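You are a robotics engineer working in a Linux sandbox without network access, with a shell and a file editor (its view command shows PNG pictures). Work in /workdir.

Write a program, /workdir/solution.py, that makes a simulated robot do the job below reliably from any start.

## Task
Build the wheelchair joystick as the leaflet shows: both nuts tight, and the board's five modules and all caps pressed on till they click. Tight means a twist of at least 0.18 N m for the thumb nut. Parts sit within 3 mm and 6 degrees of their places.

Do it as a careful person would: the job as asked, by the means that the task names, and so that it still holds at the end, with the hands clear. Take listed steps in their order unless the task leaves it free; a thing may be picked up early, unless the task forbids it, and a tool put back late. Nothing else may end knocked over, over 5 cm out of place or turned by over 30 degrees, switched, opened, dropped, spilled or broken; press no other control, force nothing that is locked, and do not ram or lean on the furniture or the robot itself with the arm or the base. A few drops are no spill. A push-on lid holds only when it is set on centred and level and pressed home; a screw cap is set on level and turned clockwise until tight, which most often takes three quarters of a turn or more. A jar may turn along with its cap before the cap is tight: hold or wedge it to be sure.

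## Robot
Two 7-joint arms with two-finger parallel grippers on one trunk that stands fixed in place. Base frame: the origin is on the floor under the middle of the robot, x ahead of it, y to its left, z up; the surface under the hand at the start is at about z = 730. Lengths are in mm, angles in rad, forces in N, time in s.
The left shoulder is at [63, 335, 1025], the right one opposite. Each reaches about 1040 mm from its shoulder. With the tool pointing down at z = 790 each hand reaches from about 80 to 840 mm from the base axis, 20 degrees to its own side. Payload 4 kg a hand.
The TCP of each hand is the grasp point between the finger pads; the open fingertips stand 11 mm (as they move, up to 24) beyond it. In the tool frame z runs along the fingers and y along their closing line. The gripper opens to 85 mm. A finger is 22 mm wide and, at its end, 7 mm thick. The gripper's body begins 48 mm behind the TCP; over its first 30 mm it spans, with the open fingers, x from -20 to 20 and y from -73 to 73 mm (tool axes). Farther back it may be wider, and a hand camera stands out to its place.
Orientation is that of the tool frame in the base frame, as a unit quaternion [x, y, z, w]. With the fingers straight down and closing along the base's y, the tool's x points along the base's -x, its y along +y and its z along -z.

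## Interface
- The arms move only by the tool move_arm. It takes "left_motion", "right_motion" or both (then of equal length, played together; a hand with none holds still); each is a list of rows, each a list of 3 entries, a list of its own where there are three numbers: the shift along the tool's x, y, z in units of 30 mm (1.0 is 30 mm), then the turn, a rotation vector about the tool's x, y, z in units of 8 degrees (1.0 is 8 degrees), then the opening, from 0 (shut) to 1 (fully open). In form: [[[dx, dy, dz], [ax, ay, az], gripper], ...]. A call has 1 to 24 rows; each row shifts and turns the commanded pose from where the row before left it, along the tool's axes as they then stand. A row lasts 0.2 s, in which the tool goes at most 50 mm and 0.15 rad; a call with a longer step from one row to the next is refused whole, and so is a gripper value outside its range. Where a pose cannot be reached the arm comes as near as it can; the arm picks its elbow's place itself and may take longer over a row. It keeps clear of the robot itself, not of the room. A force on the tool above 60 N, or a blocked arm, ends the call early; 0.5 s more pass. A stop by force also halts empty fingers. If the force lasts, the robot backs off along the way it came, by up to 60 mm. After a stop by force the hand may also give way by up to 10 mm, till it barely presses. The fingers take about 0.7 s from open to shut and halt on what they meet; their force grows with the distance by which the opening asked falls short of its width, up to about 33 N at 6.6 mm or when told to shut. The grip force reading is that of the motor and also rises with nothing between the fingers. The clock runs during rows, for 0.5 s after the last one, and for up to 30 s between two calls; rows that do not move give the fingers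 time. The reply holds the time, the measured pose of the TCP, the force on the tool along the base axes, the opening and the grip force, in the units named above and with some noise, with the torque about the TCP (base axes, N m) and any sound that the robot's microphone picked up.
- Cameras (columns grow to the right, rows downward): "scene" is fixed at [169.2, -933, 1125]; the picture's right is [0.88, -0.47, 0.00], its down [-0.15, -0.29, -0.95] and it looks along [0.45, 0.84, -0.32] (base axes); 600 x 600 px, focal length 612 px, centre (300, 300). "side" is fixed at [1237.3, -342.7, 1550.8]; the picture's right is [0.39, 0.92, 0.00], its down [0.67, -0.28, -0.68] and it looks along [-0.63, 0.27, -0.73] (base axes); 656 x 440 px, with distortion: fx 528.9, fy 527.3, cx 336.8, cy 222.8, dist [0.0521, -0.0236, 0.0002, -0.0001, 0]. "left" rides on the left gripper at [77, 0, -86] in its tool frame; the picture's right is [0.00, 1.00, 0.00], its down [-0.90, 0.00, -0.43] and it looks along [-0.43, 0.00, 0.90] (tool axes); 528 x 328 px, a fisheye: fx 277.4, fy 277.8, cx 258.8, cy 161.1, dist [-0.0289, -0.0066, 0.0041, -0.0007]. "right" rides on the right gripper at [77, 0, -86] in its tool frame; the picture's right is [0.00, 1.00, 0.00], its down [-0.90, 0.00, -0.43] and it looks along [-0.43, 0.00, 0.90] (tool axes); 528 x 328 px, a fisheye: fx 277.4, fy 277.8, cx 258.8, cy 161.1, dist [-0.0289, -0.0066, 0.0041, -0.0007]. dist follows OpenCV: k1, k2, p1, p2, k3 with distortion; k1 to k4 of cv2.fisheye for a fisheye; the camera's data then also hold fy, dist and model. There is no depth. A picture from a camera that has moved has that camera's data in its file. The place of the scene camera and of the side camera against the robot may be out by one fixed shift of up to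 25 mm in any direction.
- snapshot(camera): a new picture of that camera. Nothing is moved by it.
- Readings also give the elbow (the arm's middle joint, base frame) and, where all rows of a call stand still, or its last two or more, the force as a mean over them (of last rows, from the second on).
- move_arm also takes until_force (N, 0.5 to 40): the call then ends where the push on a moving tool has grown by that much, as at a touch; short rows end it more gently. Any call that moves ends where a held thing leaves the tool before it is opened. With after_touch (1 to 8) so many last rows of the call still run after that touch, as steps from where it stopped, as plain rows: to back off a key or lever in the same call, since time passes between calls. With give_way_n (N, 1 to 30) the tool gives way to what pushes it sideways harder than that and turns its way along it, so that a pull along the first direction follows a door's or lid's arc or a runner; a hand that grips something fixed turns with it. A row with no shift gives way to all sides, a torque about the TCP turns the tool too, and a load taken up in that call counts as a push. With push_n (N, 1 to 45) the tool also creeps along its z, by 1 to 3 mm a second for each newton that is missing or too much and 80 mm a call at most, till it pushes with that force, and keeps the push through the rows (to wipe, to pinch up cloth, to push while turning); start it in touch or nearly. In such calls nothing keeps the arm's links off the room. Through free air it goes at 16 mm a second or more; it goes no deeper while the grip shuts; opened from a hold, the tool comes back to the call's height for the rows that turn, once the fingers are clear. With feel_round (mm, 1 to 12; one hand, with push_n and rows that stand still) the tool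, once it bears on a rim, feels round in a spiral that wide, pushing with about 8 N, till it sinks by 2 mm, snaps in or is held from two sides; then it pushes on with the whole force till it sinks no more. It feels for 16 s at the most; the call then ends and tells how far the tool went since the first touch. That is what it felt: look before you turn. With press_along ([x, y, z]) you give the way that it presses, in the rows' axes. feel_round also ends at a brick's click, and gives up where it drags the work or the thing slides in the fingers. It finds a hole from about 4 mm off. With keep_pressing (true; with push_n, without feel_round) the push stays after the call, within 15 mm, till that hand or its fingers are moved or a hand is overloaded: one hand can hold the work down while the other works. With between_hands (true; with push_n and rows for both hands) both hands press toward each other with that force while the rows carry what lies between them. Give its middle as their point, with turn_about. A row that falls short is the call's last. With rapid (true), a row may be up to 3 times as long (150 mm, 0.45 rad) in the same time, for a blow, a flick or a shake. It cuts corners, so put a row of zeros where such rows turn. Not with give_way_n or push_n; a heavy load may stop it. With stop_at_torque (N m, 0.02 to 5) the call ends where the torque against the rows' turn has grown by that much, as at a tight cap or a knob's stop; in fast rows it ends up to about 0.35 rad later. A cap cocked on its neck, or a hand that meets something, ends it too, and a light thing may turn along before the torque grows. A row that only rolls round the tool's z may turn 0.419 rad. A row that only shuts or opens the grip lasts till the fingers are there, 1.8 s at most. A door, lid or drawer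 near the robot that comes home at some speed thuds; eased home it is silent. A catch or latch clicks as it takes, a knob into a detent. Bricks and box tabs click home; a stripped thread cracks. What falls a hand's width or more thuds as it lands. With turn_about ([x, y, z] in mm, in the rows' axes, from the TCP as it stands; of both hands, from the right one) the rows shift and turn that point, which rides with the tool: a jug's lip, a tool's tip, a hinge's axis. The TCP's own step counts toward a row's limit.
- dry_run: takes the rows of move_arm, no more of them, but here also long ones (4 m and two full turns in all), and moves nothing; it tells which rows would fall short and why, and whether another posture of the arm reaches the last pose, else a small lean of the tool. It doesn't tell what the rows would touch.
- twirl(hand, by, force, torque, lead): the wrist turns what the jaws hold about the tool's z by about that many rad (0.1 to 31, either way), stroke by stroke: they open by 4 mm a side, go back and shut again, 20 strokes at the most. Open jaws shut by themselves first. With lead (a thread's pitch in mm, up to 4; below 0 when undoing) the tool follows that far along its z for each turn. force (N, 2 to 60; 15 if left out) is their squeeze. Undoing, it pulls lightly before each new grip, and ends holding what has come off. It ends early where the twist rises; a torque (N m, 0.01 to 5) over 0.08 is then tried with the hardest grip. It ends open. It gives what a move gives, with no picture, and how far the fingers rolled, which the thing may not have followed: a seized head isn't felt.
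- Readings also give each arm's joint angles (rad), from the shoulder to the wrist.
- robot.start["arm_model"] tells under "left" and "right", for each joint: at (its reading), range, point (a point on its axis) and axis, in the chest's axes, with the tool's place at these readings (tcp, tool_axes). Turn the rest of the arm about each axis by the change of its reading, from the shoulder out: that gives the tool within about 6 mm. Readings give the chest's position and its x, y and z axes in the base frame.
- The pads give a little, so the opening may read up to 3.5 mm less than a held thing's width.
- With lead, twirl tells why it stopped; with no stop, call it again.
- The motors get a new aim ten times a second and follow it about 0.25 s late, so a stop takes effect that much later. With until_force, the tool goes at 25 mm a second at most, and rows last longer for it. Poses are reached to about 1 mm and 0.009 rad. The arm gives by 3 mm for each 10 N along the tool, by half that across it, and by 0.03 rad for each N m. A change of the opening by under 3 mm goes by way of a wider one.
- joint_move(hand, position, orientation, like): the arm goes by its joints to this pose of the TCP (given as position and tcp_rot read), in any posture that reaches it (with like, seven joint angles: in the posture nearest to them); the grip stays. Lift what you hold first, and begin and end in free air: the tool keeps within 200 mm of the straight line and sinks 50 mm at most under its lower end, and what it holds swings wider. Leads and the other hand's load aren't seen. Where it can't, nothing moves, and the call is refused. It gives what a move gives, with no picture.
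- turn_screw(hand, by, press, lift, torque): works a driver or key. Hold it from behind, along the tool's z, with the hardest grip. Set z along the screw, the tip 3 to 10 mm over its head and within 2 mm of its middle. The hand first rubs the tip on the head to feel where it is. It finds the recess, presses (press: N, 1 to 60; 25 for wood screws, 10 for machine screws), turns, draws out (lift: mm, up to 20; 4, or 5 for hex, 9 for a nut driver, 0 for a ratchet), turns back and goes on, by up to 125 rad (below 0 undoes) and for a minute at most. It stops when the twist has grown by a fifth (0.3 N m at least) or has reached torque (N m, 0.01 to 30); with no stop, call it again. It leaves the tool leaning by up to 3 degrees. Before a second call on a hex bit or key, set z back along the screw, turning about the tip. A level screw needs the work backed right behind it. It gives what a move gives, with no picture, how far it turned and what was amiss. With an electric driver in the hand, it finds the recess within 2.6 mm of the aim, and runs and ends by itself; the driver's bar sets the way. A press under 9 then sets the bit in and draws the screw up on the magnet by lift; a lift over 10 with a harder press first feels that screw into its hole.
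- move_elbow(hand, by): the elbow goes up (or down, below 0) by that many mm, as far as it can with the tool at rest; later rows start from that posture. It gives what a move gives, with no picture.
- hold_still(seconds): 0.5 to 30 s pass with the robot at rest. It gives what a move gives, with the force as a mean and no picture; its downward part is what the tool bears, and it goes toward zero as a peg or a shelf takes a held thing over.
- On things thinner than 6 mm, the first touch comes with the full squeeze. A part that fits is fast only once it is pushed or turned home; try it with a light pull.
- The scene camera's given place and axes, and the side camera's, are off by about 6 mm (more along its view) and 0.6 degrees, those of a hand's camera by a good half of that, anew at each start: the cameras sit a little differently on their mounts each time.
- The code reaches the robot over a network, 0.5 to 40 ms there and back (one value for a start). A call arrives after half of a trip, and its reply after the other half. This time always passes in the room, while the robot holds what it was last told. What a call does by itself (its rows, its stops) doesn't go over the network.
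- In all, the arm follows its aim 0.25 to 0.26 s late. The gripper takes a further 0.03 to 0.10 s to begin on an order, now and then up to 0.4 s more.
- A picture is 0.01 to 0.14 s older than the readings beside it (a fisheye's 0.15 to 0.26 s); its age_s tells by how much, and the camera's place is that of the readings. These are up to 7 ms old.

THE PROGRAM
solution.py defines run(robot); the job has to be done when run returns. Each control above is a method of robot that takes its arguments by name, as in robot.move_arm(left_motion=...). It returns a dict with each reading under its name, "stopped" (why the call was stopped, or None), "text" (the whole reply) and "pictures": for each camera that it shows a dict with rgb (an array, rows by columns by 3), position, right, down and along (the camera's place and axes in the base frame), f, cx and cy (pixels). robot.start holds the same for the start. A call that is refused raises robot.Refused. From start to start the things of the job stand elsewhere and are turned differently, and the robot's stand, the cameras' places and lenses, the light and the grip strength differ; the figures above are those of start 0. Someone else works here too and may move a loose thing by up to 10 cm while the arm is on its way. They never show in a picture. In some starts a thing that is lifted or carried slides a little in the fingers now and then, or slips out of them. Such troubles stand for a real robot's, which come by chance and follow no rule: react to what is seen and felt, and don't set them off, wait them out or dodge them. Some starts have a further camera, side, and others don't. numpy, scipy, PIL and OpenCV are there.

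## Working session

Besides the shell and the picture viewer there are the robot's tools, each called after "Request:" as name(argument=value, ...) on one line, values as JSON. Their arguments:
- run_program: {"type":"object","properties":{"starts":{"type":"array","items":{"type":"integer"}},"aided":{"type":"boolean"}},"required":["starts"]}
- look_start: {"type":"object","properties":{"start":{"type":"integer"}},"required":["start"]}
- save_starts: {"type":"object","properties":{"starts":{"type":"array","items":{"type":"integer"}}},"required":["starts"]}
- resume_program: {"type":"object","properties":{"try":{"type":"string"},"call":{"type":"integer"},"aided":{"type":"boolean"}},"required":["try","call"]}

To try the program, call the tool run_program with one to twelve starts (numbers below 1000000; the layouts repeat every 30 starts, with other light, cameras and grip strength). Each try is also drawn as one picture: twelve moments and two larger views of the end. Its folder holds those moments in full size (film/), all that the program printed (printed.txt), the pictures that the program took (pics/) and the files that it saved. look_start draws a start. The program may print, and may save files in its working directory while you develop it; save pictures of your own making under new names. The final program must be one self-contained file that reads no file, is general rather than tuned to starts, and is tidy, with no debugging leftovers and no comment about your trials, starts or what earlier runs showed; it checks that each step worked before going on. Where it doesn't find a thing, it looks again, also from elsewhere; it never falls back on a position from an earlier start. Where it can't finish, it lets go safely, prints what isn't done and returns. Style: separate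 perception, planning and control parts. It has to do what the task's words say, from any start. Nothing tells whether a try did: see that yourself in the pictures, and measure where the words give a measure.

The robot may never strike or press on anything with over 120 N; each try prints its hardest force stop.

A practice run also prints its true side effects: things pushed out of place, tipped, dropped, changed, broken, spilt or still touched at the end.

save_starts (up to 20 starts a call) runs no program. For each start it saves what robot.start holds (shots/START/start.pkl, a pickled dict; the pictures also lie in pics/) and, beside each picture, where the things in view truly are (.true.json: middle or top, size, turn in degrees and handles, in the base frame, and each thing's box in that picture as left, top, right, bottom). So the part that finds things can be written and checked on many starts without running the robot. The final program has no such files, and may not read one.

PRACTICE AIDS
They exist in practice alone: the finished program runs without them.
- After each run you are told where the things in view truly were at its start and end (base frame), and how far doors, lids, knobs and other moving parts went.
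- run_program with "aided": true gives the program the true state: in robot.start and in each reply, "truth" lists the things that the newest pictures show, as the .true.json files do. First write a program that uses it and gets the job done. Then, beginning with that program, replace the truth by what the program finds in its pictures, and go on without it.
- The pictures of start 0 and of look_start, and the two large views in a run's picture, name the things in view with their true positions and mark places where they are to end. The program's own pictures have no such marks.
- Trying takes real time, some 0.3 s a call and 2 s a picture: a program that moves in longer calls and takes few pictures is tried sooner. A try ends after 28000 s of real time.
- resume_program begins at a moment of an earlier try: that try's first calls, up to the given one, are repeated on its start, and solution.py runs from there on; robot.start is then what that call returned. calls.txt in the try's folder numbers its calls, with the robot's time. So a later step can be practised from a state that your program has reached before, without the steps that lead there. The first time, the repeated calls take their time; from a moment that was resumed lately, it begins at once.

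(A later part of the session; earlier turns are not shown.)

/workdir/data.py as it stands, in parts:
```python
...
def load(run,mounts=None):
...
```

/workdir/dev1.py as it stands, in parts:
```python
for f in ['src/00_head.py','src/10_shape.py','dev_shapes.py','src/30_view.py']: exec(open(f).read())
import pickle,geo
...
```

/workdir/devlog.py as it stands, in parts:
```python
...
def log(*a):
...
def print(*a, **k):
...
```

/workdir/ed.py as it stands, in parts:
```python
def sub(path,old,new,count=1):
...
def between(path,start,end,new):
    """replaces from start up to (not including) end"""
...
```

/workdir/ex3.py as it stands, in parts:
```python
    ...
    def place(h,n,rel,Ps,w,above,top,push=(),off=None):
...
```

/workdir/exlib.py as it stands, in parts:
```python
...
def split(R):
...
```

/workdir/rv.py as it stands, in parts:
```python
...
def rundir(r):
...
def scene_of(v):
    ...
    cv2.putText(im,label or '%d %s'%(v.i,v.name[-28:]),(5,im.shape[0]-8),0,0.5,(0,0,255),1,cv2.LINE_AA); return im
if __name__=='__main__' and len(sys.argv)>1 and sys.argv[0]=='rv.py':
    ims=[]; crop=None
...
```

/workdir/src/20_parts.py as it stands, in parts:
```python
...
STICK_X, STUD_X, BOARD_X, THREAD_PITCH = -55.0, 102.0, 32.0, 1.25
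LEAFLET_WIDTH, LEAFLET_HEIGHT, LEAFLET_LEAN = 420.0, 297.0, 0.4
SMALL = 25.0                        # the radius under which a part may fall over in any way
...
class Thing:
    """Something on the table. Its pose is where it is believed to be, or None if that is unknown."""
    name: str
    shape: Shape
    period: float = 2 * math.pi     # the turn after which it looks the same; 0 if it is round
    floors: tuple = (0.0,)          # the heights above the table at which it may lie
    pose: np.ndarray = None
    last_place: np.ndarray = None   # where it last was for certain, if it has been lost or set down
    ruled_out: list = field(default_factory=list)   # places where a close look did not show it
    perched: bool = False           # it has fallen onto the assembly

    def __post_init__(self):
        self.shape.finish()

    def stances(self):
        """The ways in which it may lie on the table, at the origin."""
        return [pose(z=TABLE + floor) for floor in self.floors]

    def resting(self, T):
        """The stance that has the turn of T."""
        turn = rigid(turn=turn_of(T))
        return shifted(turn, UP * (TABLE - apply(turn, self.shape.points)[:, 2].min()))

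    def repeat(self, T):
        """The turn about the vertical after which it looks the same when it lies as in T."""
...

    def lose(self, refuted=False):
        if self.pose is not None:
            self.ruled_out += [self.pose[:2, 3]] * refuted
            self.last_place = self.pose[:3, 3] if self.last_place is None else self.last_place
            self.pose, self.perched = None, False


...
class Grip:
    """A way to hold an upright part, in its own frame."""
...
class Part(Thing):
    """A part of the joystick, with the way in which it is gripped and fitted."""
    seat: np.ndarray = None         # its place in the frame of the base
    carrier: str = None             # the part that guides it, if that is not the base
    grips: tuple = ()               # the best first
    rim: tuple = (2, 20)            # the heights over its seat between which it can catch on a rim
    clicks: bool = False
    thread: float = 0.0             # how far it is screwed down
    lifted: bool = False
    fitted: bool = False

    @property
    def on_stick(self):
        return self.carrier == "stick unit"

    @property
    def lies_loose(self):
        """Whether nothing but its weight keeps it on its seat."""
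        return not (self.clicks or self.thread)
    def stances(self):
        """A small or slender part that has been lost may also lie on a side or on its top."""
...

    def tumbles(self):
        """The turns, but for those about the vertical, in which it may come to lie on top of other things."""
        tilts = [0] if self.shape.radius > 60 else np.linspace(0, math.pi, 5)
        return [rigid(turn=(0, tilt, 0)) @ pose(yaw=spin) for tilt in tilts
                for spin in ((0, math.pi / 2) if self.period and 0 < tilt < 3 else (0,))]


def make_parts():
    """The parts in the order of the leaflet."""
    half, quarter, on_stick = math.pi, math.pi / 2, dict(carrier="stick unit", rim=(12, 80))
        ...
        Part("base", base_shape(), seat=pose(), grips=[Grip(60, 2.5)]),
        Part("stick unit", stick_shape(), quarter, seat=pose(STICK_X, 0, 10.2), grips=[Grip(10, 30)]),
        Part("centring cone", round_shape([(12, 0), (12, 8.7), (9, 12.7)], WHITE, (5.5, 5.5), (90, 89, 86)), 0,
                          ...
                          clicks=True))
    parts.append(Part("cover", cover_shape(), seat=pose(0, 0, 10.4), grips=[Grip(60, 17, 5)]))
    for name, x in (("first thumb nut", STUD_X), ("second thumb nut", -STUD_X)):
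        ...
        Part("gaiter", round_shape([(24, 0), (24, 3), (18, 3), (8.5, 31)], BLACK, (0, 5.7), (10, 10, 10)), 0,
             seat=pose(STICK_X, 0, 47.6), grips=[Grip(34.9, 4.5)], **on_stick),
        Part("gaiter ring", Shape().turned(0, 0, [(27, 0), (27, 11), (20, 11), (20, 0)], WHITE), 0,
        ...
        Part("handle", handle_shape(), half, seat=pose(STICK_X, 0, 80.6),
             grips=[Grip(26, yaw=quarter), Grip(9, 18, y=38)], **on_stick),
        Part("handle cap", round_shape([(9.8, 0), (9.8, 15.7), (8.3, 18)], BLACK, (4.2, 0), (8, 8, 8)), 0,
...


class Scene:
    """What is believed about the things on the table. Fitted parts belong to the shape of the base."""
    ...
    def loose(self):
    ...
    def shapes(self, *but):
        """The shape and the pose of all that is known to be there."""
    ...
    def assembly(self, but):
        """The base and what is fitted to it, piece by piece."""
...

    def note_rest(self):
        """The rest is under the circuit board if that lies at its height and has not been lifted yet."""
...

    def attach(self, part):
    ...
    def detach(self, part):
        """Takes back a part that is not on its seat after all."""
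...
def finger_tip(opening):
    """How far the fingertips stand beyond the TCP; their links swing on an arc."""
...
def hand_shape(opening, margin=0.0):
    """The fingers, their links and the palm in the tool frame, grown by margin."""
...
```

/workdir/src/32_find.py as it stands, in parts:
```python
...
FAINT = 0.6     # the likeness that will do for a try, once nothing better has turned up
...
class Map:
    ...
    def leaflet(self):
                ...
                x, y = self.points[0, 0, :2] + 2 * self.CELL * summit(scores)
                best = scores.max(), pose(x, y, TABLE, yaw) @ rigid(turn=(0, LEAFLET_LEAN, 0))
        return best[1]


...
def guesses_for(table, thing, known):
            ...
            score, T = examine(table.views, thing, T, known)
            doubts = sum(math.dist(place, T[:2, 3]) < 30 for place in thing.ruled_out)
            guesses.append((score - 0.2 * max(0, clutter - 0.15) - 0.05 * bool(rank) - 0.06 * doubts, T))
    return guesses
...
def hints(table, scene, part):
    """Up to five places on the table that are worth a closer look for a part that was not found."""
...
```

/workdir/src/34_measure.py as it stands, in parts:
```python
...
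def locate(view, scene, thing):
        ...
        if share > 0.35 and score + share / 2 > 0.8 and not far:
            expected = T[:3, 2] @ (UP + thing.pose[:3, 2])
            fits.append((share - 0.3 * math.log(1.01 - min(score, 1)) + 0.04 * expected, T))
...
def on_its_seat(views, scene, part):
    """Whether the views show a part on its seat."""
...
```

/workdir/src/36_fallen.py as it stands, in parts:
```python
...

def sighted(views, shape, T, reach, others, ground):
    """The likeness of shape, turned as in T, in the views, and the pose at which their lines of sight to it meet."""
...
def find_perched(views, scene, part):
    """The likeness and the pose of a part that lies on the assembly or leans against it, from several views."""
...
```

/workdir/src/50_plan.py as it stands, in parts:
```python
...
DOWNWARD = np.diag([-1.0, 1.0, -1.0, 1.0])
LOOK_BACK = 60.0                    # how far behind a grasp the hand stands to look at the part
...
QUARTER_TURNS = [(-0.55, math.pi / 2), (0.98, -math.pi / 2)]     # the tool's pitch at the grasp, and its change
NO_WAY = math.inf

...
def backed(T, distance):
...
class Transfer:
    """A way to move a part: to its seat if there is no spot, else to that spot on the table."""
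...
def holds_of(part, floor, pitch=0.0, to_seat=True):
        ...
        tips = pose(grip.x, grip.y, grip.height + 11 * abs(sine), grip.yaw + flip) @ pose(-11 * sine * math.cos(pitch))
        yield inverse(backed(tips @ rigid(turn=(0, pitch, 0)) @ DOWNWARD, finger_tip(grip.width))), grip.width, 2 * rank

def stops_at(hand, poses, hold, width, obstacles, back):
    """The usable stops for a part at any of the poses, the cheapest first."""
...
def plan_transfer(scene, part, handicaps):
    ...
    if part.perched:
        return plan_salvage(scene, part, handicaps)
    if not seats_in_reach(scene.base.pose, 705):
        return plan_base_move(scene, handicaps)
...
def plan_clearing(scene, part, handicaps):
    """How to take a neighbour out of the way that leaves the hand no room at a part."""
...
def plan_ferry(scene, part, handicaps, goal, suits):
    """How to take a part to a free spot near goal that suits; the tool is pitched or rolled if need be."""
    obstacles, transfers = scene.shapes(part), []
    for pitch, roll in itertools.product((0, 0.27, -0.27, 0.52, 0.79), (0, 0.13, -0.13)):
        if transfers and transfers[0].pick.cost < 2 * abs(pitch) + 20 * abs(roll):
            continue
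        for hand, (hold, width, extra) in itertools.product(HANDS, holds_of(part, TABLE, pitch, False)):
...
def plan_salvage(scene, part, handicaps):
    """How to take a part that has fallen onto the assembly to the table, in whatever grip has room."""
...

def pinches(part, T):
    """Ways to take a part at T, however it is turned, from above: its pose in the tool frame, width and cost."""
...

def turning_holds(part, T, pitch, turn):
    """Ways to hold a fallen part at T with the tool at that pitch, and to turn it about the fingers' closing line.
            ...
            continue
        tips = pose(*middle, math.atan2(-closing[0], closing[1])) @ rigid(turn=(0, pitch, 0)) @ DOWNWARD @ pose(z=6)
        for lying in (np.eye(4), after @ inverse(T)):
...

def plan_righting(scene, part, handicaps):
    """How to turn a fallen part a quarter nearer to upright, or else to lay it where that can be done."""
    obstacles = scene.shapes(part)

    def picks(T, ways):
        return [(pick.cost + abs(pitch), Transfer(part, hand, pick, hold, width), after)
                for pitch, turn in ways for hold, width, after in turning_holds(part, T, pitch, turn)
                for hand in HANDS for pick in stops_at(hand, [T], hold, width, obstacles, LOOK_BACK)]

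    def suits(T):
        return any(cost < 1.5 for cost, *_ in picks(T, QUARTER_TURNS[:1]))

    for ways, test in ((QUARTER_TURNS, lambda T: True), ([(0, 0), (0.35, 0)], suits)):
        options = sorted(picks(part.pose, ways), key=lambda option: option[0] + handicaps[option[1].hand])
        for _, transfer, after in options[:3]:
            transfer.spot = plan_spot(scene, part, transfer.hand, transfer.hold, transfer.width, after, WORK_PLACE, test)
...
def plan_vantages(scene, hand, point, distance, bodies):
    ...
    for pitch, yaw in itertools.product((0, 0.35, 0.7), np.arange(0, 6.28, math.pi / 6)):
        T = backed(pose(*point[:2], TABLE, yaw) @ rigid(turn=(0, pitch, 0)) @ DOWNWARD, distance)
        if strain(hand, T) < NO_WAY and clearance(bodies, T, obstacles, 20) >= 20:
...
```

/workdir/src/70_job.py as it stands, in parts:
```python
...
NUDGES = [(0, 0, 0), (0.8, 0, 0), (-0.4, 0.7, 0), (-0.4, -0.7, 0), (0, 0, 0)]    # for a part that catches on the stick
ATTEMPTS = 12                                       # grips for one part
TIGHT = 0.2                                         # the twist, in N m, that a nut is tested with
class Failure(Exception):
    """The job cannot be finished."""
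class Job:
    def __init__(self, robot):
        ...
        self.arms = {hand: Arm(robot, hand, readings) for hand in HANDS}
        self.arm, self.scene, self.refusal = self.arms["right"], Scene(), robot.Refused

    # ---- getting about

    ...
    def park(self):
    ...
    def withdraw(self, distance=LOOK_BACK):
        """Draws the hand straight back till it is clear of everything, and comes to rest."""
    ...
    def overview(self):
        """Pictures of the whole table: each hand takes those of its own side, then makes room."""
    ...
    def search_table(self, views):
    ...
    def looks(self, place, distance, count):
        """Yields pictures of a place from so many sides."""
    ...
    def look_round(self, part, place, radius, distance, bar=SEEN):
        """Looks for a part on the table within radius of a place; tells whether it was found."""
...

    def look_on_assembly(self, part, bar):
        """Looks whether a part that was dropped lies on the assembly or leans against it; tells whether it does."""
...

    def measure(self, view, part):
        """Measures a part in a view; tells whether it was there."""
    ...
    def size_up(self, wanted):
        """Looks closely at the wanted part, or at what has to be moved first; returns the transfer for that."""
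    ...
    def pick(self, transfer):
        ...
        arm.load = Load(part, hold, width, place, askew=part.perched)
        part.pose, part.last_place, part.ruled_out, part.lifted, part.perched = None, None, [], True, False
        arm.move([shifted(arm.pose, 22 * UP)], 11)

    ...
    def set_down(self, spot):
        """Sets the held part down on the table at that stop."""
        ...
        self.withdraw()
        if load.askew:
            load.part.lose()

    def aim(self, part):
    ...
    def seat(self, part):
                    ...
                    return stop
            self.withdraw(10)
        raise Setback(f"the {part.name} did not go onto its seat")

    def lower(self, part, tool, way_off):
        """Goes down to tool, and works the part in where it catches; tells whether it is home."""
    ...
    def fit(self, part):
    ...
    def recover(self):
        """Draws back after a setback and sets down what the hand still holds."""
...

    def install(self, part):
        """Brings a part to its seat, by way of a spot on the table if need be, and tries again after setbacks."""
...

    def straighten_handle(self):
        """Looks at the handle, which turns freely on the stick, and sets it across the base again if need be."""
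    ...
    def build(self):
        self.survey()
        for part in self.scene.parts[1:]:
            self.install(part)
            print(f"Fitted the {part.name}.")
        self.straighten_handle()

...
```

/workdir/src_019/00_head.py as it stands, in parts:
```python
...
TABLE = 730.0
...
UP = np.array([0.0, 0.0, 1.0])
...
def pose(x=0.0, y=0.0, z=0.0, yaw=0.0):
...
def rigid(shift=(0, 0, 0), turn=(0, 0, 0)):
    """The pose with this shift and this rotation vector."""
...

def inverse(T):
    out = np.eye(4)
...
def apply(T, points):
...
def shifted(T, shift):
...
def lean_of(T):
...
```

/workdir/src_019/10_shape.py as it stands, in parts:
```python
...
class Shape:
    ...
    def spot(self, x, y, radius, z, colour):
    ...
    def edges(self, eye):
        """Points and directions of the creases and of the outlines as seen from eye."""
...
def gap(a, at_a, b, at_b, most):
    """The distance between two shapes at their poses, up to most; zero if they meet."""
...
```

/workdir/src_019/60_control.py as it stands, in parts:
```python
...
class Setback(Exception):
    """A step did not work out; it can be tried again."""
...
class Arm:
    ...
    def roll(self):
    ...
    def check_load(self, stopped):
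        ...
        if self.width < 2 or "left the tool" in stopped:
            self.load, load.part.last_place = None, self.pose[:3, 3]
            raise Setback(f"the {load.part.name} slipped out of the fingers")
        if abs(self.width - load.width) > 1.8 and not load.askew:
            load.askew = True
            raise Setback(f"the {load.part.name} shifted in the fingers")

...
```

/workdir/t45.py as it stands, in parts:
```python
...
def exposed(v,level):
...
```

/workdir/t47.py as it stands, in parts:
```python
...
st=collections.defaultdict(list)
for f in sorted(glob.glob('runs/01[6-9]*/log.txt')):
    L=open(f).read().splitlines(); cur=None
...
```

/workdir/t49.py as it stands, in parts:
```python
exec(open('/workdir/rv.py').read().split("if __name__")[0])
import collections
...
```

View /workdir/tmp/a.png

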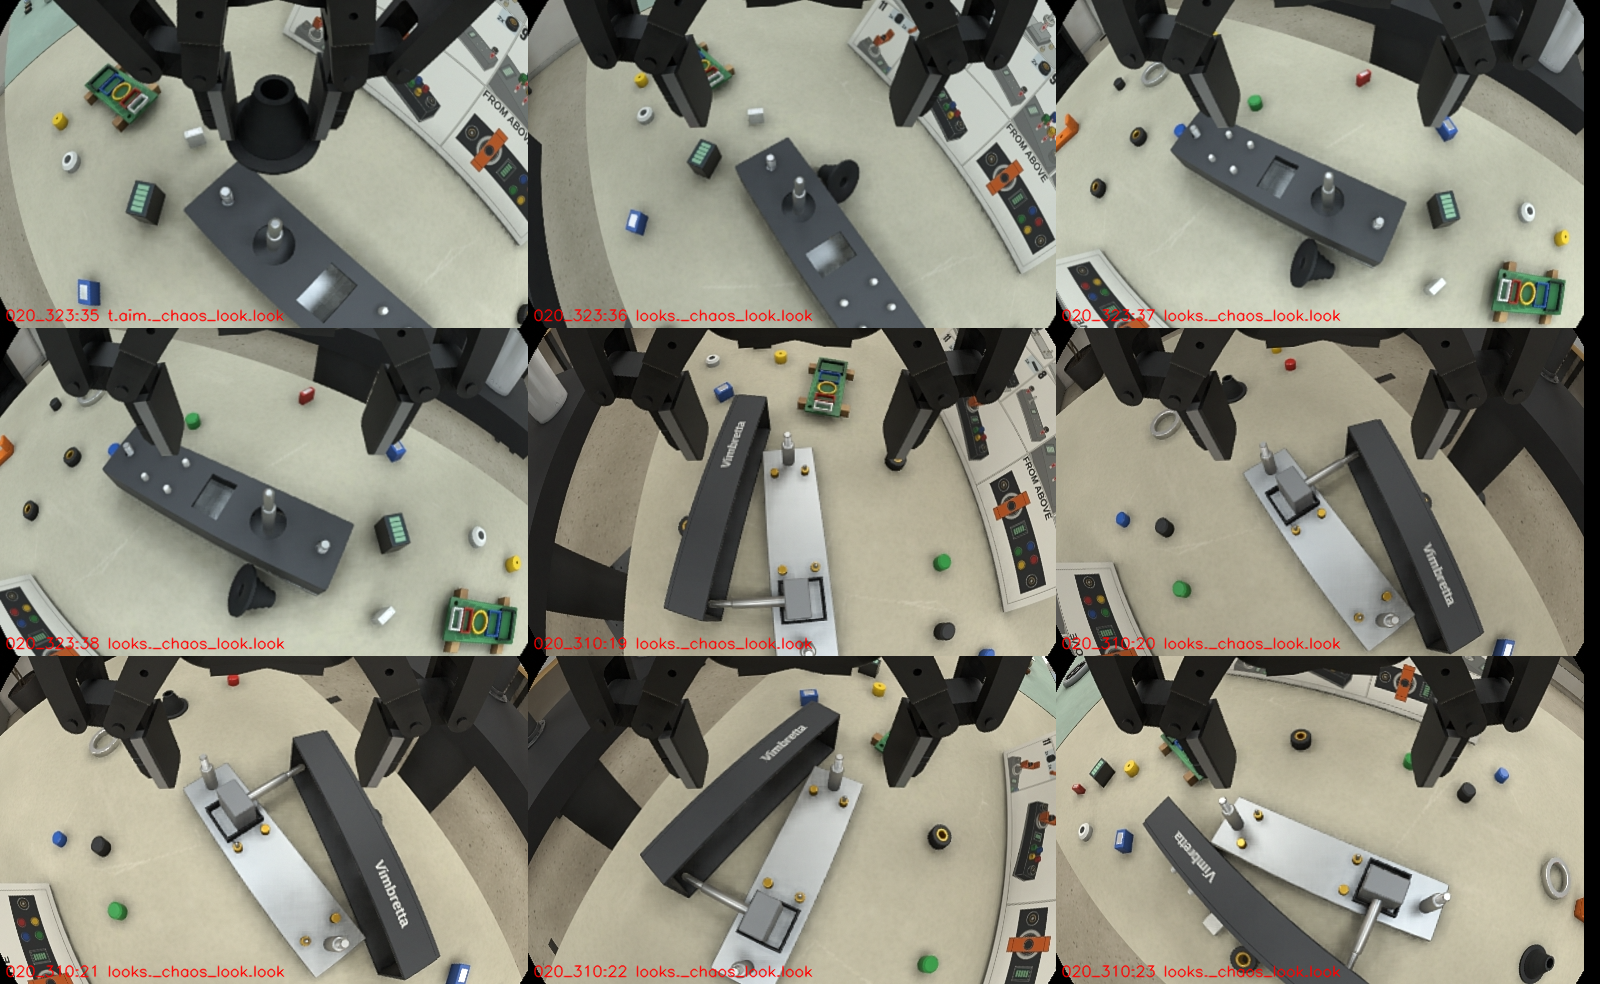

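```bash
cd /workdir && export OMP_NUM_THREADS=1 OPENBLAS_NUM_THREADS=1 && cp -r src src_020 && cat > e1.py <<'E'
from ed import *
# ---- parts
sub('20_parts.py','''    perched: bool = False           # it has fallen onto the assembly
''','''    perched: bool = False           # it has fallen onto the assembly
    uprightness: float = 1.0        # how much speaks for its standing upright rather than on its top
''')
sub('20_parts.py','''    lifted: bool = False
    fitted: bool = False
''','''    falls: tuple = ()               # tilts and spins in which it may lie, if it is neither small nor slender
    lifted: bool = False
    dropped: bool = False
    fitted: bool = False
    attempts: int = 0
''')
between('20_parts.py','''    def stances(self):
        """A small or slender''','    def tumbles','''    def stances(self):
        """A part that has been lost may also lie on a side or on its top."""
        small, slender = self.shape.radius < SMALL, self.shape.high[2] > 4 * self.shape.high[0]
        sides = [(math.pi / 2, spin) for spin in sorted({grip.yaw for grip in self.grips})]
        falls = [*self.falls, *sides * (small or slender), *[(math.pi, 0)] * small] * (self.last_place is not None)
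        return super().stances() + [self.resting(tilted(tilt, spin)) for tilt, spin in falls]

''')
between('20_parts.py','''        tilts = [0] if self.shape.radius > 60''','def make_parts','''        if self.shape.radius > 60:
            return [tilted(*fall) for fall in ((0, 0), *self.falls)]
        return [tilted(tilt, spin) for tilt in np.linspace(0, math.pi, 5)
                for spin in ((0, math.pi / 2) if self.period and 0 < tilt < 3 else (0,))]


''')
sub('00_head.py','''def inverse(T):''','''def tilted(tilt, spin=0.0):
    """The turn by spin about the vertical and then by tilt about y."""
    return rigid(turn=(0, tilt, 0)) @ pose(yaw=spin)


def inverse(T):''')
sub('20_parts.py','grips=[Grip(10, 30)]','grips=[Grip(10, 36)]')
sub('20_parts.py','''seat=pose(0, 0, 10.4), grips=[Grip(60, 17, 5)]))''','''seat=pose(0, 0, 10.4), grips=[Grip(60, 17, 5)],
                      falls=[(quarter, quarter), (quarter, -quarter), (half + 0.05, 0)]))''')
sub('20_parts.py','''grips=[Grip(34.9, 4.5)], **on_stick)''','''grips=[Grip(34.9, 4.5)], falls=[(2.06, 0), (half, 0)], **on_stick)''')
sub('20_parts.py','''grips=[Grip(26, yaw=quarter), Grip(9, 18, y=38)], **on_stick)''','''grips=[Grip(26, yaw=quarter), Grip(9, 18, y=38)], falls=[(quarter, 0), (half, 0)], **on_stick)''')
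sub('20_parts.py','''    def note_rest(self):''','''    def exposed(self):
        """The fitted parts that a knock could throw off their seats."""
        cover = self.part("cover")
        return [part for part in self.parts[self.parts.index(cover) * cover.fitted:] if part.fitted and part.lies_loose]

    def note_rest(self):''')
# ---- measuring
sub('34_measure.py','expected = T[:3, 2] @ (UP + thing.pose[:3, 2])','expected = T[:3, 2] @ (thing.uprightness * UP + thing.pose[:3, 2])')
# ---- planning
sub('50_plan.py','''NO_WAY = math.inf''','''TOPPLINGS = [(0, 1.0), (0, -1.0)]                                # the tool's pitch, and how far it then leans aside
NO_WAY = math.inf''')
sub('50_plan.py','''        return plan_salvage(scene, part, handicaps)
''','''        return plan_salvage(scene, part, handicaps) or plan_clearing(scene, part, handicaps)
''')
sub('50_plan.py','''    obstacles, transfers = scene.shapes(part), []
    for pitch, roll in''','''    obstacles, transfers = scene.shapes(part), []
    if part is scene.base:
        obstacles += [(shape, T) for shape, T in scene.assembly(None) if T[2, 3] + shape.high[2] > TABLE + 70]
    for pitch, roll in''')
between('50_plan.py','def pinches','def turning_holds','''def section(part, T, frame):
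    """The lower and upper limits, in an upright frame, of that slice of a part at T which a finger's width covers."""
    points = apply(inverse(frame) @ T, part.shape.edges(1e4 * T[2, :3])[0])
    points = points[np.abs(points[:, 0]) < 11]
    return points.min(0), points.max(0)


def pinches(part, T):
    """Ways to take a part at T, however it is turned, from above: its pose in the tool frame, width and cost."""
    centre = apply(T, [*part.shape.middle[:2], min(part.shape.middle[2], 18)])
    frames = [pose(*centre, yaw) for yaw in np.arange(0, 6.28, math.pi / 12)]
    lows, highs = map(np.array, zip(*(section(part, T, frame) for frame in frames)))
    widths = (highs - lows)[:, 1]
    for frame, low, width, before, after in zip(frames, lows, widths, np.roll(widths, 1), np.roll(widths, -1)):
        if width < min(before + 0.3, after + 0.3, 70):
            for share, pitch in itertools.product((0.8, 0.4, 0), (0, 0.4, -0.4)):
                tips = frame @ pose(0, low[1] + width / 2, share * low[2]) @ tilted(pitch) @ DOWNWARD
                yield inverse(backed(tips, finger_tip(width))) @ T, width, 3 * (0.8 - share) + 2 * abs(pitch)


def toppling_holds(part, T, pitch, turn):
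    """Ways to hold a long fallen part at T by its top, and to lean it aside till it will fall nearer to upright.

    Gives the part's pose in the tool frame, its width, and its pose when it is let go.
    """
    length = T[:3, np.argmax(part.shape.high)]
    after = part.resting(rigid(turn=turn * length * (1.35 if T[2, 2] < -0.5 else 1)) @ T)
    if turn and after[2, 2] < T[2, 2] + 0.5:
        return
    for flip in (0, math.pi):
        frame = pose(*apply(T, part.shape.middle), math.atan2(length[1], length[0]) + flip)
        low, high = section(part, T, frame)
        width, tips = high[1] - low[1], frame @ pose(0, (low[1] + high[1]) / 2, high[2] - 12) @ tilted(pitch) @ DOWNWARD
        hold = inverse(backed(tips, finger_tip(width))) @ T
        lowest = apply(after @ inverse(hold), hand_shape(round(width + 14)).points)[:, 2].min()
        yield hold, width, shifted(after, [*T[:2, 3], max(0, TABLE + 10 - lowest)])


''')
between('50_plan.py','def plan_righting','        options = sorted(picks(part.pose','''def plan_righting(scene, part, handicaps):
    """How to turn a fallen part a quarter nearer to upright, or else to lay it where that can be done."""
    obstacles, long = scene.shapes(part), part.shape.high[:2].max() > 40
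    holds, turns = (toppling_holds, TOPPLINGS) if long else (turning_holds, QUARTER_TURNS)

    def picks(T, ways):
        return [(pick.cost + abs(pitch), Transfer(part, hand, pick, hold, width), after)
                for pitch, turn in ways for hold, width, after in holds(part, T, pitch, turn)
                for hand in HANDS for pick in stops_at(hand, [T], hold, width, obstacles, LOOK_BACK)]

    def suits(T):
        return any(cost < 1.5 for cost, *_ in picks(T, turns[:1 + long]))

    for ways, test in ((turns, lambda T: True), ([(0, 0), (0.35, 0)], suits)):
''')
sub('50_plan.py','tips @ rigid(turn=(0, pitch, 0)) @ DOWNWARD','tips @ tilted(pitch) @ DOWNWARD')
sub('50_plan.py','closing[1])) @ rigid(turn=(0, pitch, 0)) @ DOWNWARD','closing[1])) @ tilted(pitch) @ DOWNWARD')
sub('50_plan.py','TABLE, yaw) @ rigid(turn=(0, pitch, 0)) @ DOWNWARD','TABLE, yaw) @ tilted(pitch) @ DOWNWARD')
sub('32_find.py','@ rigid(turn=(0, LEAFLET_LEAN, 0))','@ tilted(LEAFLET_LEAN)')
# ---- control
sub('60_control.py','self.load, load.part.last_place = None, self.pose[:3, 3]','self.load, load.part.last_place, load.part.dropped = None, self.pose[:3, 3], True')
sub('60_control.py','            load.askew = True\n','            load.askew = load.part.dropped = True\n')
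# ---- job
sub('70_job.py','ATTEMPTS = 12 ','ATTEMPTS = 20 ')
sub('70_job.py','''        self.arm, self.scene, self.refusal = self.arms["right"], Scene(), robot.Refused
''','''        self.arm, self.scene, self.refusal = self.arms["right"], Scene(), robot.Refused
        self.shaken = False                         # something may have knocked the assembly
''')
between('70_job.py','    def look_on_assembly','    def measure(self','''    def assembly_views(self, place):
        """Three pictures of the assembly near a place; the pose of the base is refined by them."""
        base = self.scene.base
        along = np.clip(apply(inverse(base.pose), place)[0], -60, 60)
        views = list(self.looks(apply(base.pose, (along, 0, 0)), 170, 3))
        base.pose = fit(views, base.shape, base.pose, self.scene.shapes(base), (2, 2, 0, 0, 0, 0.02))[0]
        return views

    def look_on_assembly(self, part, bar):
        """Looks whether a part that was dropped lies on the assembly or leans against it; tells whether it does."""
        scene = self.scene
        if part is scene.base or not part.lifted or scene.base.pose is None:
            return False
        if (np.abs(apply(inverse(scene.base.pose), part.last_place)[:2]) - (160, 70) > part.shape.radius).any():
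            return False
        on_table, part.pose = part.pose, None
        views = self.assembly_views(part.last_place)
        if part.lies_loose and on_its_seat(views, scene, part):
            scene.attach(part)
            return True
        score, T = find_perched(views, scene, part)
        part.perched = score - 0.06 * part.doubts(T) > bar
        part.pose = T if part.perched else on_table
        return part.perched

    def seek(self, part):
        """Looks for a part round its last place, on the assembly, all over the table, and at whatever might be it."""
        scene, base = self.scene, self.scene.base
        if part.last_place is not None and self.look_round(part, part.last_place, 150, 190):
            if part.lifted and part is not base and gap(part.shape, part.pose, base.shape, base.pose, 3) < 1:
                self.look_on_assembly(part, PERCHED)
            return
        if self.arm.load:
            raise Setback(f"the {part.name} is not where it was")
        if self.look_on_assembly(part, PERCHED):
            return
        self.park()
        table = self.search_table(self.overview())
        if part.pose is None:
            places = hints(table, scene, part)
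            if not (any(self.look_round(part, at, 60, 110) for at in places)
                    or self.look_on_assembly(part, FAINTLY_PERCHED)
                    or any(self.look_round(part, at, 60, 110, FAINT) for at in places)):
                raise Failure(f"the {part.name} was not found")

    def inspect(self):
        """Looks whether what lies loose on the assembly is still in place; tells whether it is."""
        scene, self.shaken = self.scene, False
        views = self.assembly_views(apply(scene.base.pose, (STICK_X, 0, 0))) if scene.exposed() else []
        thrown = [part for part in scene.exposed() if not on_its_seat(views, scene, part)]
        for part in thrown:
            print(f"The {part.name} is off its seat.")
            scene.detach(part)
        return not thrown

''')
sub('36_fallen.py','''def sighted(''','''PERCHED = 0.6               # the likeness from which a part counts as seen on the assembly
FAINTLY_PERCHED = 0.45      # the likeness that will do for a try, once nothing better has turned up


def sighted(''')
sub('32_find.py','''            doubts = sum(math.dist(place, T[:2, 3]) < 30 for place in thing.ruled_out)
''','')
sub('32_find.py','- 0.06 * doubts, T))','- 0.06 * thing.doubts(T), T))')
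sub('20_parts.py','''    def lose(self, refuted''','''    def doubts(self, T):
        """How often it has been believed to be about at T and then was not."""
        return sum(math.dist(place, T[:2, 3]) < 30 for place in self.ruled_out)

    def lose(self, refuted''')
sub('70_job.py','''        part.pose, part.last_place, part.ruled_out, part.lifted, part.perched = None, None, [], True, False
''','''        self.shaken |= part.perched
        part.take_up()
''')
sub('20_parts.py','''    def tumbles(self):''','''    def take_up(self):
        self.dropped |= lean_of(self.pose) > 0.3
        self.pose = self.last_place = None
        self.ruled_out, self.uprightness, self.lifted, self.perched = [], 1.0, True, False

    def tumbles(self):''')
sub('70_job.py','''        if load.askew:
            load.part.lose()
''','''        if load.askew or all(abs(T[2, 2] - spot.place[2, 2]) > 0.05 for T in load.part.stances()):
            load.part.lose()
''')
sub('70_job.py','''            self.withdraw(10)
        raise Setback(f"the {part.name} did not go''','''            self.withdraw(10)
        if part.dropped:
            part.uprightness = -4.0
        raise Setback(f"the {part.name} did not go''')
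between('70_job.py','    def install','    def straighten_handle','''    def advance_part(self, part):
        """Takes the next step with a part: finds it, moves it or what is in its way, or fits it."""
        for needed in (self.scene.base, part):
            if needed.pose is None:
                self.seek(needed)
        if part.fitted or self.shaken and not part.perched and not self.inspect():
            return
        transfer = self.size_up(part)
        self.pick(transfer)
        if transfer.spot is None:
            self.fit(part)
        else:
            self.set_down(transfer.spot)
            if part.perched:
                part.lose()

    def assemble(self):
        """Fits the parts in their order, and goes on after setbacks."""
        troubled = False
        while waiting := self.scene.loose()[1:]:
            part = waiting[0]
            part.attempts += 1
            if part.attempts > ATTEMPTS:
                raise Failure(f"the {part.name} could not be fitted")
            try:
                if troubled:
                    self.recover()
                troubled = False
                self.advance_part(part)
                if part.fitted:
                    print(f"Fitted the {part.name}.")
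            except Setback as setback:
                print(f"Setback: {setback}.")
                self.shaken |= part.pose is None and part.lifted
                if part.perched:
                    part.lose(refuted=True)
                troubled = True

''')
sub('70_job.py','''        for part in self.scene.parts[1:]:
            self.install(part)
            print(f"Fitted the {part.name}.")
''','''        self.assemble()
''')
E
python3 e1.py && cat > t53.py <<'E'
exec(open('/workdir/rv.py').read().split("if __name__")[0])
import collections,re
mode=sys.argv[1]; res=collections.defaultdict(list)
for r in sys.argv[2:]:
    V=views(r)
    if mode=='exposed':
        for i,v in enumerate(V[:-2]):
            if all('look_on_assembly' in w.name for w in V[i:i+3]) and 'look_on_assembly' not in V[i-1].name:
                sc=scene_of(v); vs=V[i:i+3]; sc.base.pose=fit(vs,sc.base.shape,sc.base.pose,sc.shapes(sc.base),(2,2,0,0,0,0.02))[0]; out=[]
                for p in sc.exposed():
                    seat=sc.base.pose@p.seat; T,s=fit(vs,p.shape,seat,sc.assembly(p),(2,2,1,0,0,0.05*bool(p.period)),reaches=(4,2,1.5)); out.append('%s %.2f %.1f'%(p.name,s,np.linalg.norm((T-seat)[:3,3])))
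                print(r,i,out)
    else:
        L=open(rundir(r)+'/log.txt').read()
        for m in re.finditer(r'PIC (\d+) [^\n]*\n   > still_there (.*?) (True|False) score (\S+)',L):
            v=V[int(m[1])]; sc=scene_of(v); p=sc.part(m[2])
            def f(T):
                F,s=fit([v],p.shape,T,sc.shapes(p),(1.5,1.5,0,0,0,0.05*bool(p.repeat(T))),reaches=(4,2,1.5)); return s
            here=f(p.pose); off=max(f(shifted(p.pose,d)) for d in ((7,0,0),(0,7,0),(-7,0,0),(0,-7,0)))
            res[m[2]].append((here,off))
            if m[3]=='False' or here<0.45: print(r,m[1],m[2],m[3],m[4],'share %.2f off %.2f'%(here,off))
for k,v in res.items(): a=np.array(v); print('%-18s'%k,np.sort(a[:,0])[:6].round(2),np.sort(a[:,1])[::-1][:4].round(2))
E
python3 t53.py exposed 020_304 020_305 020_308 020_315 020_323 020_301 > tmp/o.txt & python3 t53.py still 020_305 020_308 020_315 020_323 019_60 019_62 019_75 019_83 018_67 018_81 019_80; wait; cat tmp/o.txt
```

```text
020_305 49 fuse False 0.05 share 0.08 off 0.05
020_305 61 radio module True 0.61 share 0.29 off 0.36
020_305 66 radio module True 0.66 share 0.44 off 0.09
020_305 70 radio module True 0.78 share 0.44 off 0.27
020_305 74 radio module True 0.80 share 0.25 off 0.20
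020_305 78 radio module True 0.79 share 0.31 off 0.26
020_305 82 radio module True 0.80 share 0.37 off 0.25
020_305 86 radio module True 0.78 share 0.27 off 0.33
020_305 94 radio module True 0.80 share 0.35 off 0.27
020_308 20 circuit board True 0.81 share 0.29 off 0.24
020_308 59 radio module False 0.52 share 0.38 off 0.35
020_308 61 radio module False 0.50 share 0.33 off 0.28
020_308 63 radio module False 0.54 share 0.58 off 0.39
020_308 65 radio module False 0.46 share 0.20 off 0.20
020_308 67 radio module False 0.54 share 0.54 off 0.29
020_308 69 radio module False 0.54 share 0.20 off 0.35
020_308 71 radio module False 0.53 share 0.54 off 0.31
020_308 73 radio module False 0.49 share 0.49 off 0.27
020_315 33 gaiter ring True 0.62 share 0.44 off 0.25
020_323 81 gaiter ring False 0.00 share 0.00 off 0.01
020_323 93 handle True 0.95 share 0.36 off 0.10
019_60 64 cover True 0.97 share 0.34 off 0.03
019_75 27 buzzer False 0.37 share 0.00 off 0.01
019_75 39 radio module True 0.67 share 0.29 off 0.29
019_83 70 red cap True 0.91 share 0.20 off 0.14
019_83 86 gaiter ring True 0.57 share 0.43 off 0.12
018_67 60 cover True 0.97 share 0.41 off 0.11
018_67 101 gaiter ring True 0.62 share 0.38 off 0.21
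018_81 20 centring cone False 0.05 share 0.06 off 0.06
018_81 40 radio module True 0.64 share 0.36 off 0.17
018_81 96 handle True 0.95 share 0.45 off 0.47
stick unit         [0.55 0.69 0.74 0.74 0.76 0.77] [0.56 0.51 0.46 0.45]
circuit board      [0.29 0.78 0.8  0.83 0.83 0.84] [0.45 0.45 0.44 0.44]
buzzer             [0.   0.65 0.67 0.76 0.77 0.77] [0.35 0.23 0.23 0.21]
fuse               [0.08 0.75 0.76 0.77 0.8  0.83] [0.62 0.47 0.47 0.42]
radio module       [0.2  0.2  0.25 0.27 0.29 0.29] [0.56 0.54 0.49 0.45]
display            [0.73 0.8  0.82 0.85 0.85 0.87] [0.96 0.77 0.63 0.6 ]
relay              [0.77 0.84 0.86 0.88 0.9  0.91] [0.52 0.52 0.51 0.45]
cover              [0.34 0.41 0.51 0.53 0.55 0.64] [0.35 0.35 0.34 0.33]
gaiter             [0.58 0.6  0.86 0.88 0.89 0.92] [0.23 0.2  0.2  0.2 ]
gaiter ring        [0.   0.38 0.43 0.44 0.47 0.54] [0.26 0.25 0.21 0.2 ]
handle             [0.36 0.45 0.5  0.53 0.56 0.58] [0.66 0.61 0.57 0.54]
handle cap         [0.65 0.68 0.7  0.71 0.73 0.75] [0.42 0.34 0.34 0.32]
base               [0.6] [0.46]
centring cone      [0.06 0.55 0.58 0.67 0.7  0.72] [0.29 0.29 0.24 0.22]
first thumb nut    [0.67 0.74 0.77 0.8  0.84 0.85] [0.27 0.22 0.2  0.18]
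second thumb nut   [0.66 0.73 0.73 0.79 0.79 0.8 ] [0.23 0.21 0.21 0.17]
blue cap           [0.57 0.72 0.78 0.79 0.79 0.8 ] [0.27 0.21 0.21 0.19]
red cap            [0.2  0.74 0.78 0.79 0.8  0.82] [0.3  0.22 0.21 0.19]
green cap          [0.6  0.67 0.75 0.78 0.8  0.85] [0.25 0.19 0.17 0.15]
yellow cap         [0.55 0.55 0.58 0.73 0.75 0.75] [0.25 0.17 0.16 0.12]
020_304 17 []
020_304 24 ['stick unit 0.73 0.9']
020_304 39 ['stick unit 0.68 0.9']
020_305 31 ['stick unit 0.81 0.6', 'circuit board 0.81 0.0']
020_305 44 ['stick unit 0.92 1.4', 'circuit board 0.81 0.8']
020_305 106 ['stick unit 0.84 0.4', 'circuit board 0.75 0.4']
020_305 128 ['stick unit 0.91 0.4', 'circuit board 0.70 0.7']
020_308 29 ['stick unit 0.86 0.8', 'circuit board 0.80 0.3']
020_308 42 ['stick unit 0.86 1.0', 'circuit board 0.80 0.2']
020_308 83 ['stick unit 0.82 1.3', 'circuit board 0.70 0.3']
020_308 96 ['stick unit 0.82 0.8', 'circuit board 0.78 0.1']
020_315 29 ['cover 0.72 0.6']
020_315 44 ['cover 0.78 0.9', 'gaiter 0.15 0.7', 'gaiter ring 0.40 0.4']
020_315 54 ['cover 0.82 0.9', 'gaiter 0.00 0.0', 'gaiter ring 0.77 0.4', 'handle 0.61 0.4']
020_323 21 ['stick unit 0.27 0.4']
020_323 29 ['cover 0.65 1.7']
020_323 38 ['cover 0.83 0.2']
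020_323 43 ['cover 0.83 0.5']
020_323 47 ['cover 0.81 0.5']
020_323 52 ['cover 0.85 0.1']
020_323 57 ['cover 0.82 0.2']
020_323 62 ['cover 0.80 0.2']
020_323 67 ['cover 0.85 0.3']
020_323 72 ['cover 0.83 0.1']
020_323 77 ['cover 0.83 0.4']
020_323 89 ['cover 0.66 1.7']
020_323 101 ['cover 0.70 0.4', 'gaiter ring 0.49 3.8']
020_323 114 ['cover 0.58 2.1', 'gaiter ring 0.68 2.6', 'handle 0.53 1.1']
020_301 17 []
020_301 25 ['stick unit 0.77 0.2']
020_301 33 ['stick unit 0.81 1.0', 'centring cone 0.66 0.4']
```

```bash
cd /workdir && ls && wc -l src/*.py && cat mk.sh && cat ed.py && cat x3.py
```

```text
brief.sh
data.py
dev.py
dev1.py
dev_shapes.py
devlog.py
ds.py
e1.py
ed.py
ex1.py
ex2.py
ex3.py
exlib.py
exlib2.py
fake.py
geo.py
lg.sh
lg2.sh
mk.sh
mklay.py
mkset.py
pics
runs
rv.py
shots
show.py
solution.py
spies.py
src
src_016
src_017
src_019
src_020
start0
t1.py
t10.py
t11.py
t12.py
t13.py
t14.py
t15.py
t16.py
t17.py
t18.py
t19.py
t2.py
t20.py
t21.py
t22.py
t23.py
t24.py
t25.py
t26.py
t27.py
t28.py
t29.py
t3.py
t30.py
t31.py
t32.py
t33.py
t34.py
t35.py
t36.py
t37.py
t38.py
t39.py
t4.py
t40.py
t41.py
t42.py
t43.py
t44.py
t45.py
t46.py
t47.py
t48.py
t49.py
t5.py
t50.py
t51.py
t52.py
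t53.py
t6.py
t7.py
t8.py
t9.py
tmp
x1.py
x2.py
x3.py
    81 src/00_head.py
   160 src/10_shape.py
   321 src/20_parts.py
   146 src/30_view.py
   252 src/32_find.py
   218 src/34_measure.py
    49 src/36_fallen.py
   441 src/50_plan.py
   156 src/60_control.py
   470 src/70_job.py
  2294 total
#!/bin/sh
# mk.sh [dev]: builds solution.py
cd /workdir; python3 - "$@" <<'P'
import sys,glob
s='\n\n'.join(open(f).read().rstrip('\n')+'\n' for f in sorted(glob.glob('src/*.py')))
if len(sys.argv)>1:
    s+=open('devlog.py').read().replace("exec(open('/workdir/spies.py').read())",open('spies.py').read())
    for f in sys.argv[2:]: s+='\n'+open(f).read()
open('solution.py','w').write(s); print(len(s.splitlines()),'lines')
P
def sub(path,old,new,count=1):
    p='/workdir/src/'+path; s=open(p).read()
    assert s.count(old)>=1,(path,old[:60])
    assert count!=1 or s.count(old)==1,('many',path,old[:60])
    open(p,'w').write(s.replace(old,new))
def between(path,start,end,new):
    """replaces from start up to (not including) end"""
    p='/workdir/src/'+path; s=open(p).read(); i=s.index(start); j=len(s) if end is None else s.index(end,i+1)
    open(p,'w').write(s[:i]+new+s[j:])
# drop tests: the fingers are opened at a random point over the assembly
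_BASES = {0: (645, -92), 1: (614, -35), 2: (650, -119), 3: (654, -46), 4: (583, -76), 5: (503, 45), 6: (515, -170), 7: (618, -103), 8: (506, -24), 9: (450, 65), 10: (583, 61), 11: (443, 77), 12: (543, -17), 13: (492, 12), 14: (459, 4), 15: (562, -78), 16: (422, -101), 17: (678, -178), 18: (743, 30), 19: (466, 79), 20: (414, -137), 21: (613, 98), 22: (634, -74), 23: (564, 22), 24: (504, 110), 25: (574, 18), 26: (513, 29), 27: (604, 98), 28: (515, -60), 29: (518, -36)}
_A1 = [('stick unit', 2), ('centring cone', 2), ('circuit board', 3)]
_A2 = [('stick unit', 0), ('circuit board', 1), ('buzzer', 1), ('fuse', 1), ('radio module', 1), ('display', 1), ('relay', 1)]
_B1 = [('stick unit', 0), ('cover', 3), ('blue cap', 1), ('red cap', 1), ('green cap', 1), ('first thumb nut', 1)]
_B2 = [('stick unit', 0), ('cover', 1), ('gaiter', 2), ('gaiter ring', 1), ('handle', 2), ('handle cap', 1)]
_LANES = {1: _A1, 4: _A1, 5: _A2, 8: _A2, 9: _A2, 10: _B1, 12: _B1, 13: _B1, 15: _B2, 23: _B2, 25: _B2, 26: _B2,
          11: _A1, 14: _A2, 19: _B1, 24: _B2, 28: _A1, 29: _B1}
_C = dict(left=0, phase=None, rng=None, tell=None)
def _caller():
    f, names = _sys._getframe(2), []
    while f: names.append(f.f_code.co_name); f = f.f_back
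    return names
_play = Arm.play
def _chaos_play(self, rows, **options):
    names = _caller(); phase = 'aim' if 'aim' in names and 'travel' in names else 'high' if 'seat' in names and 'travel' in names else 'down' if 'seat' in names and 'advance' in names else None
    if self.load and _C['left'] and phase and phase == _C['phase'] and self.load.part is _C['part']:
        rng = _C['rng']; k = int(len(rows) * rng.uniform(0.75 if phase == 'aim' else 0.1, 0.95)); part = self.load.part
        if k: _play(self, rows[:k], **options)
        self.load = None; self.opening = min(85, self.width + 14)
        _play(self, [[r[0], r[1], self.opening / 85] for r in rows[k:k + 2]] + [self.row()], **options)
        _C['left'] -= 1; _C['phase'] = rng.choice(['aim', 'high', 'high', 'down']); _C['tell'] = part
        part.last_place = self.pose[:3, 3]
        raise Setback('DROP of the %s in phase %s at %s' % (part.name, phase, _f(apply(inverse(_S['job'].scene.base.pose), part.last_place), 0)))
    return _play(self, rows, **options)
Arm.play = _chaos_play
_look = Arm.look
def _chaos_look(self):
    v = _look(self)
    if _C['tell'] is not None and _truth_of(_C['tell']):
        b = _S['job'].scene.base.pose
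        print('LANDED', _truth_of(_C['tell']), 'base', _p(b), 'stick', _truth_of(_S['job'].scene.part('stick unit'))); _C['tell'] = None
    return v
Arm.look = _chaos_look
def _build(self):
    self.survey(); b = self.scene.base.pose
    layout = min(_BASES, key=lambda n: math.dist(_BASES[n], b[:2, 3]))
    _C['rng'] = np.random.default_rng(int(abs(self.arm.mount.pose[0, 3]) * 1e4))
    for name, drops in _LANES.get(layout, _A1):
        part = self.scene.part(name); _C.update(left=drops, part=part, phase=_C['rng'].choice(['aim', 'high', 'high', 'down']))
        try:
            self.install(part); print('Fitted the', name, 'at t', round(_S['t']))
        except Failure as e:
            print('FAILURE', e)
            if name in ('stick unit', 'circuit board', 'cover'): return
            part.pose = part.last_place = None; self.scene.parts.remove(part)
            try: self.recover()
            except (Setback, Failure): pass
Job.build = _build
Job.screw_down = lambda self, part, tool: self.arm.let_go(self.arm.width + 8)
```

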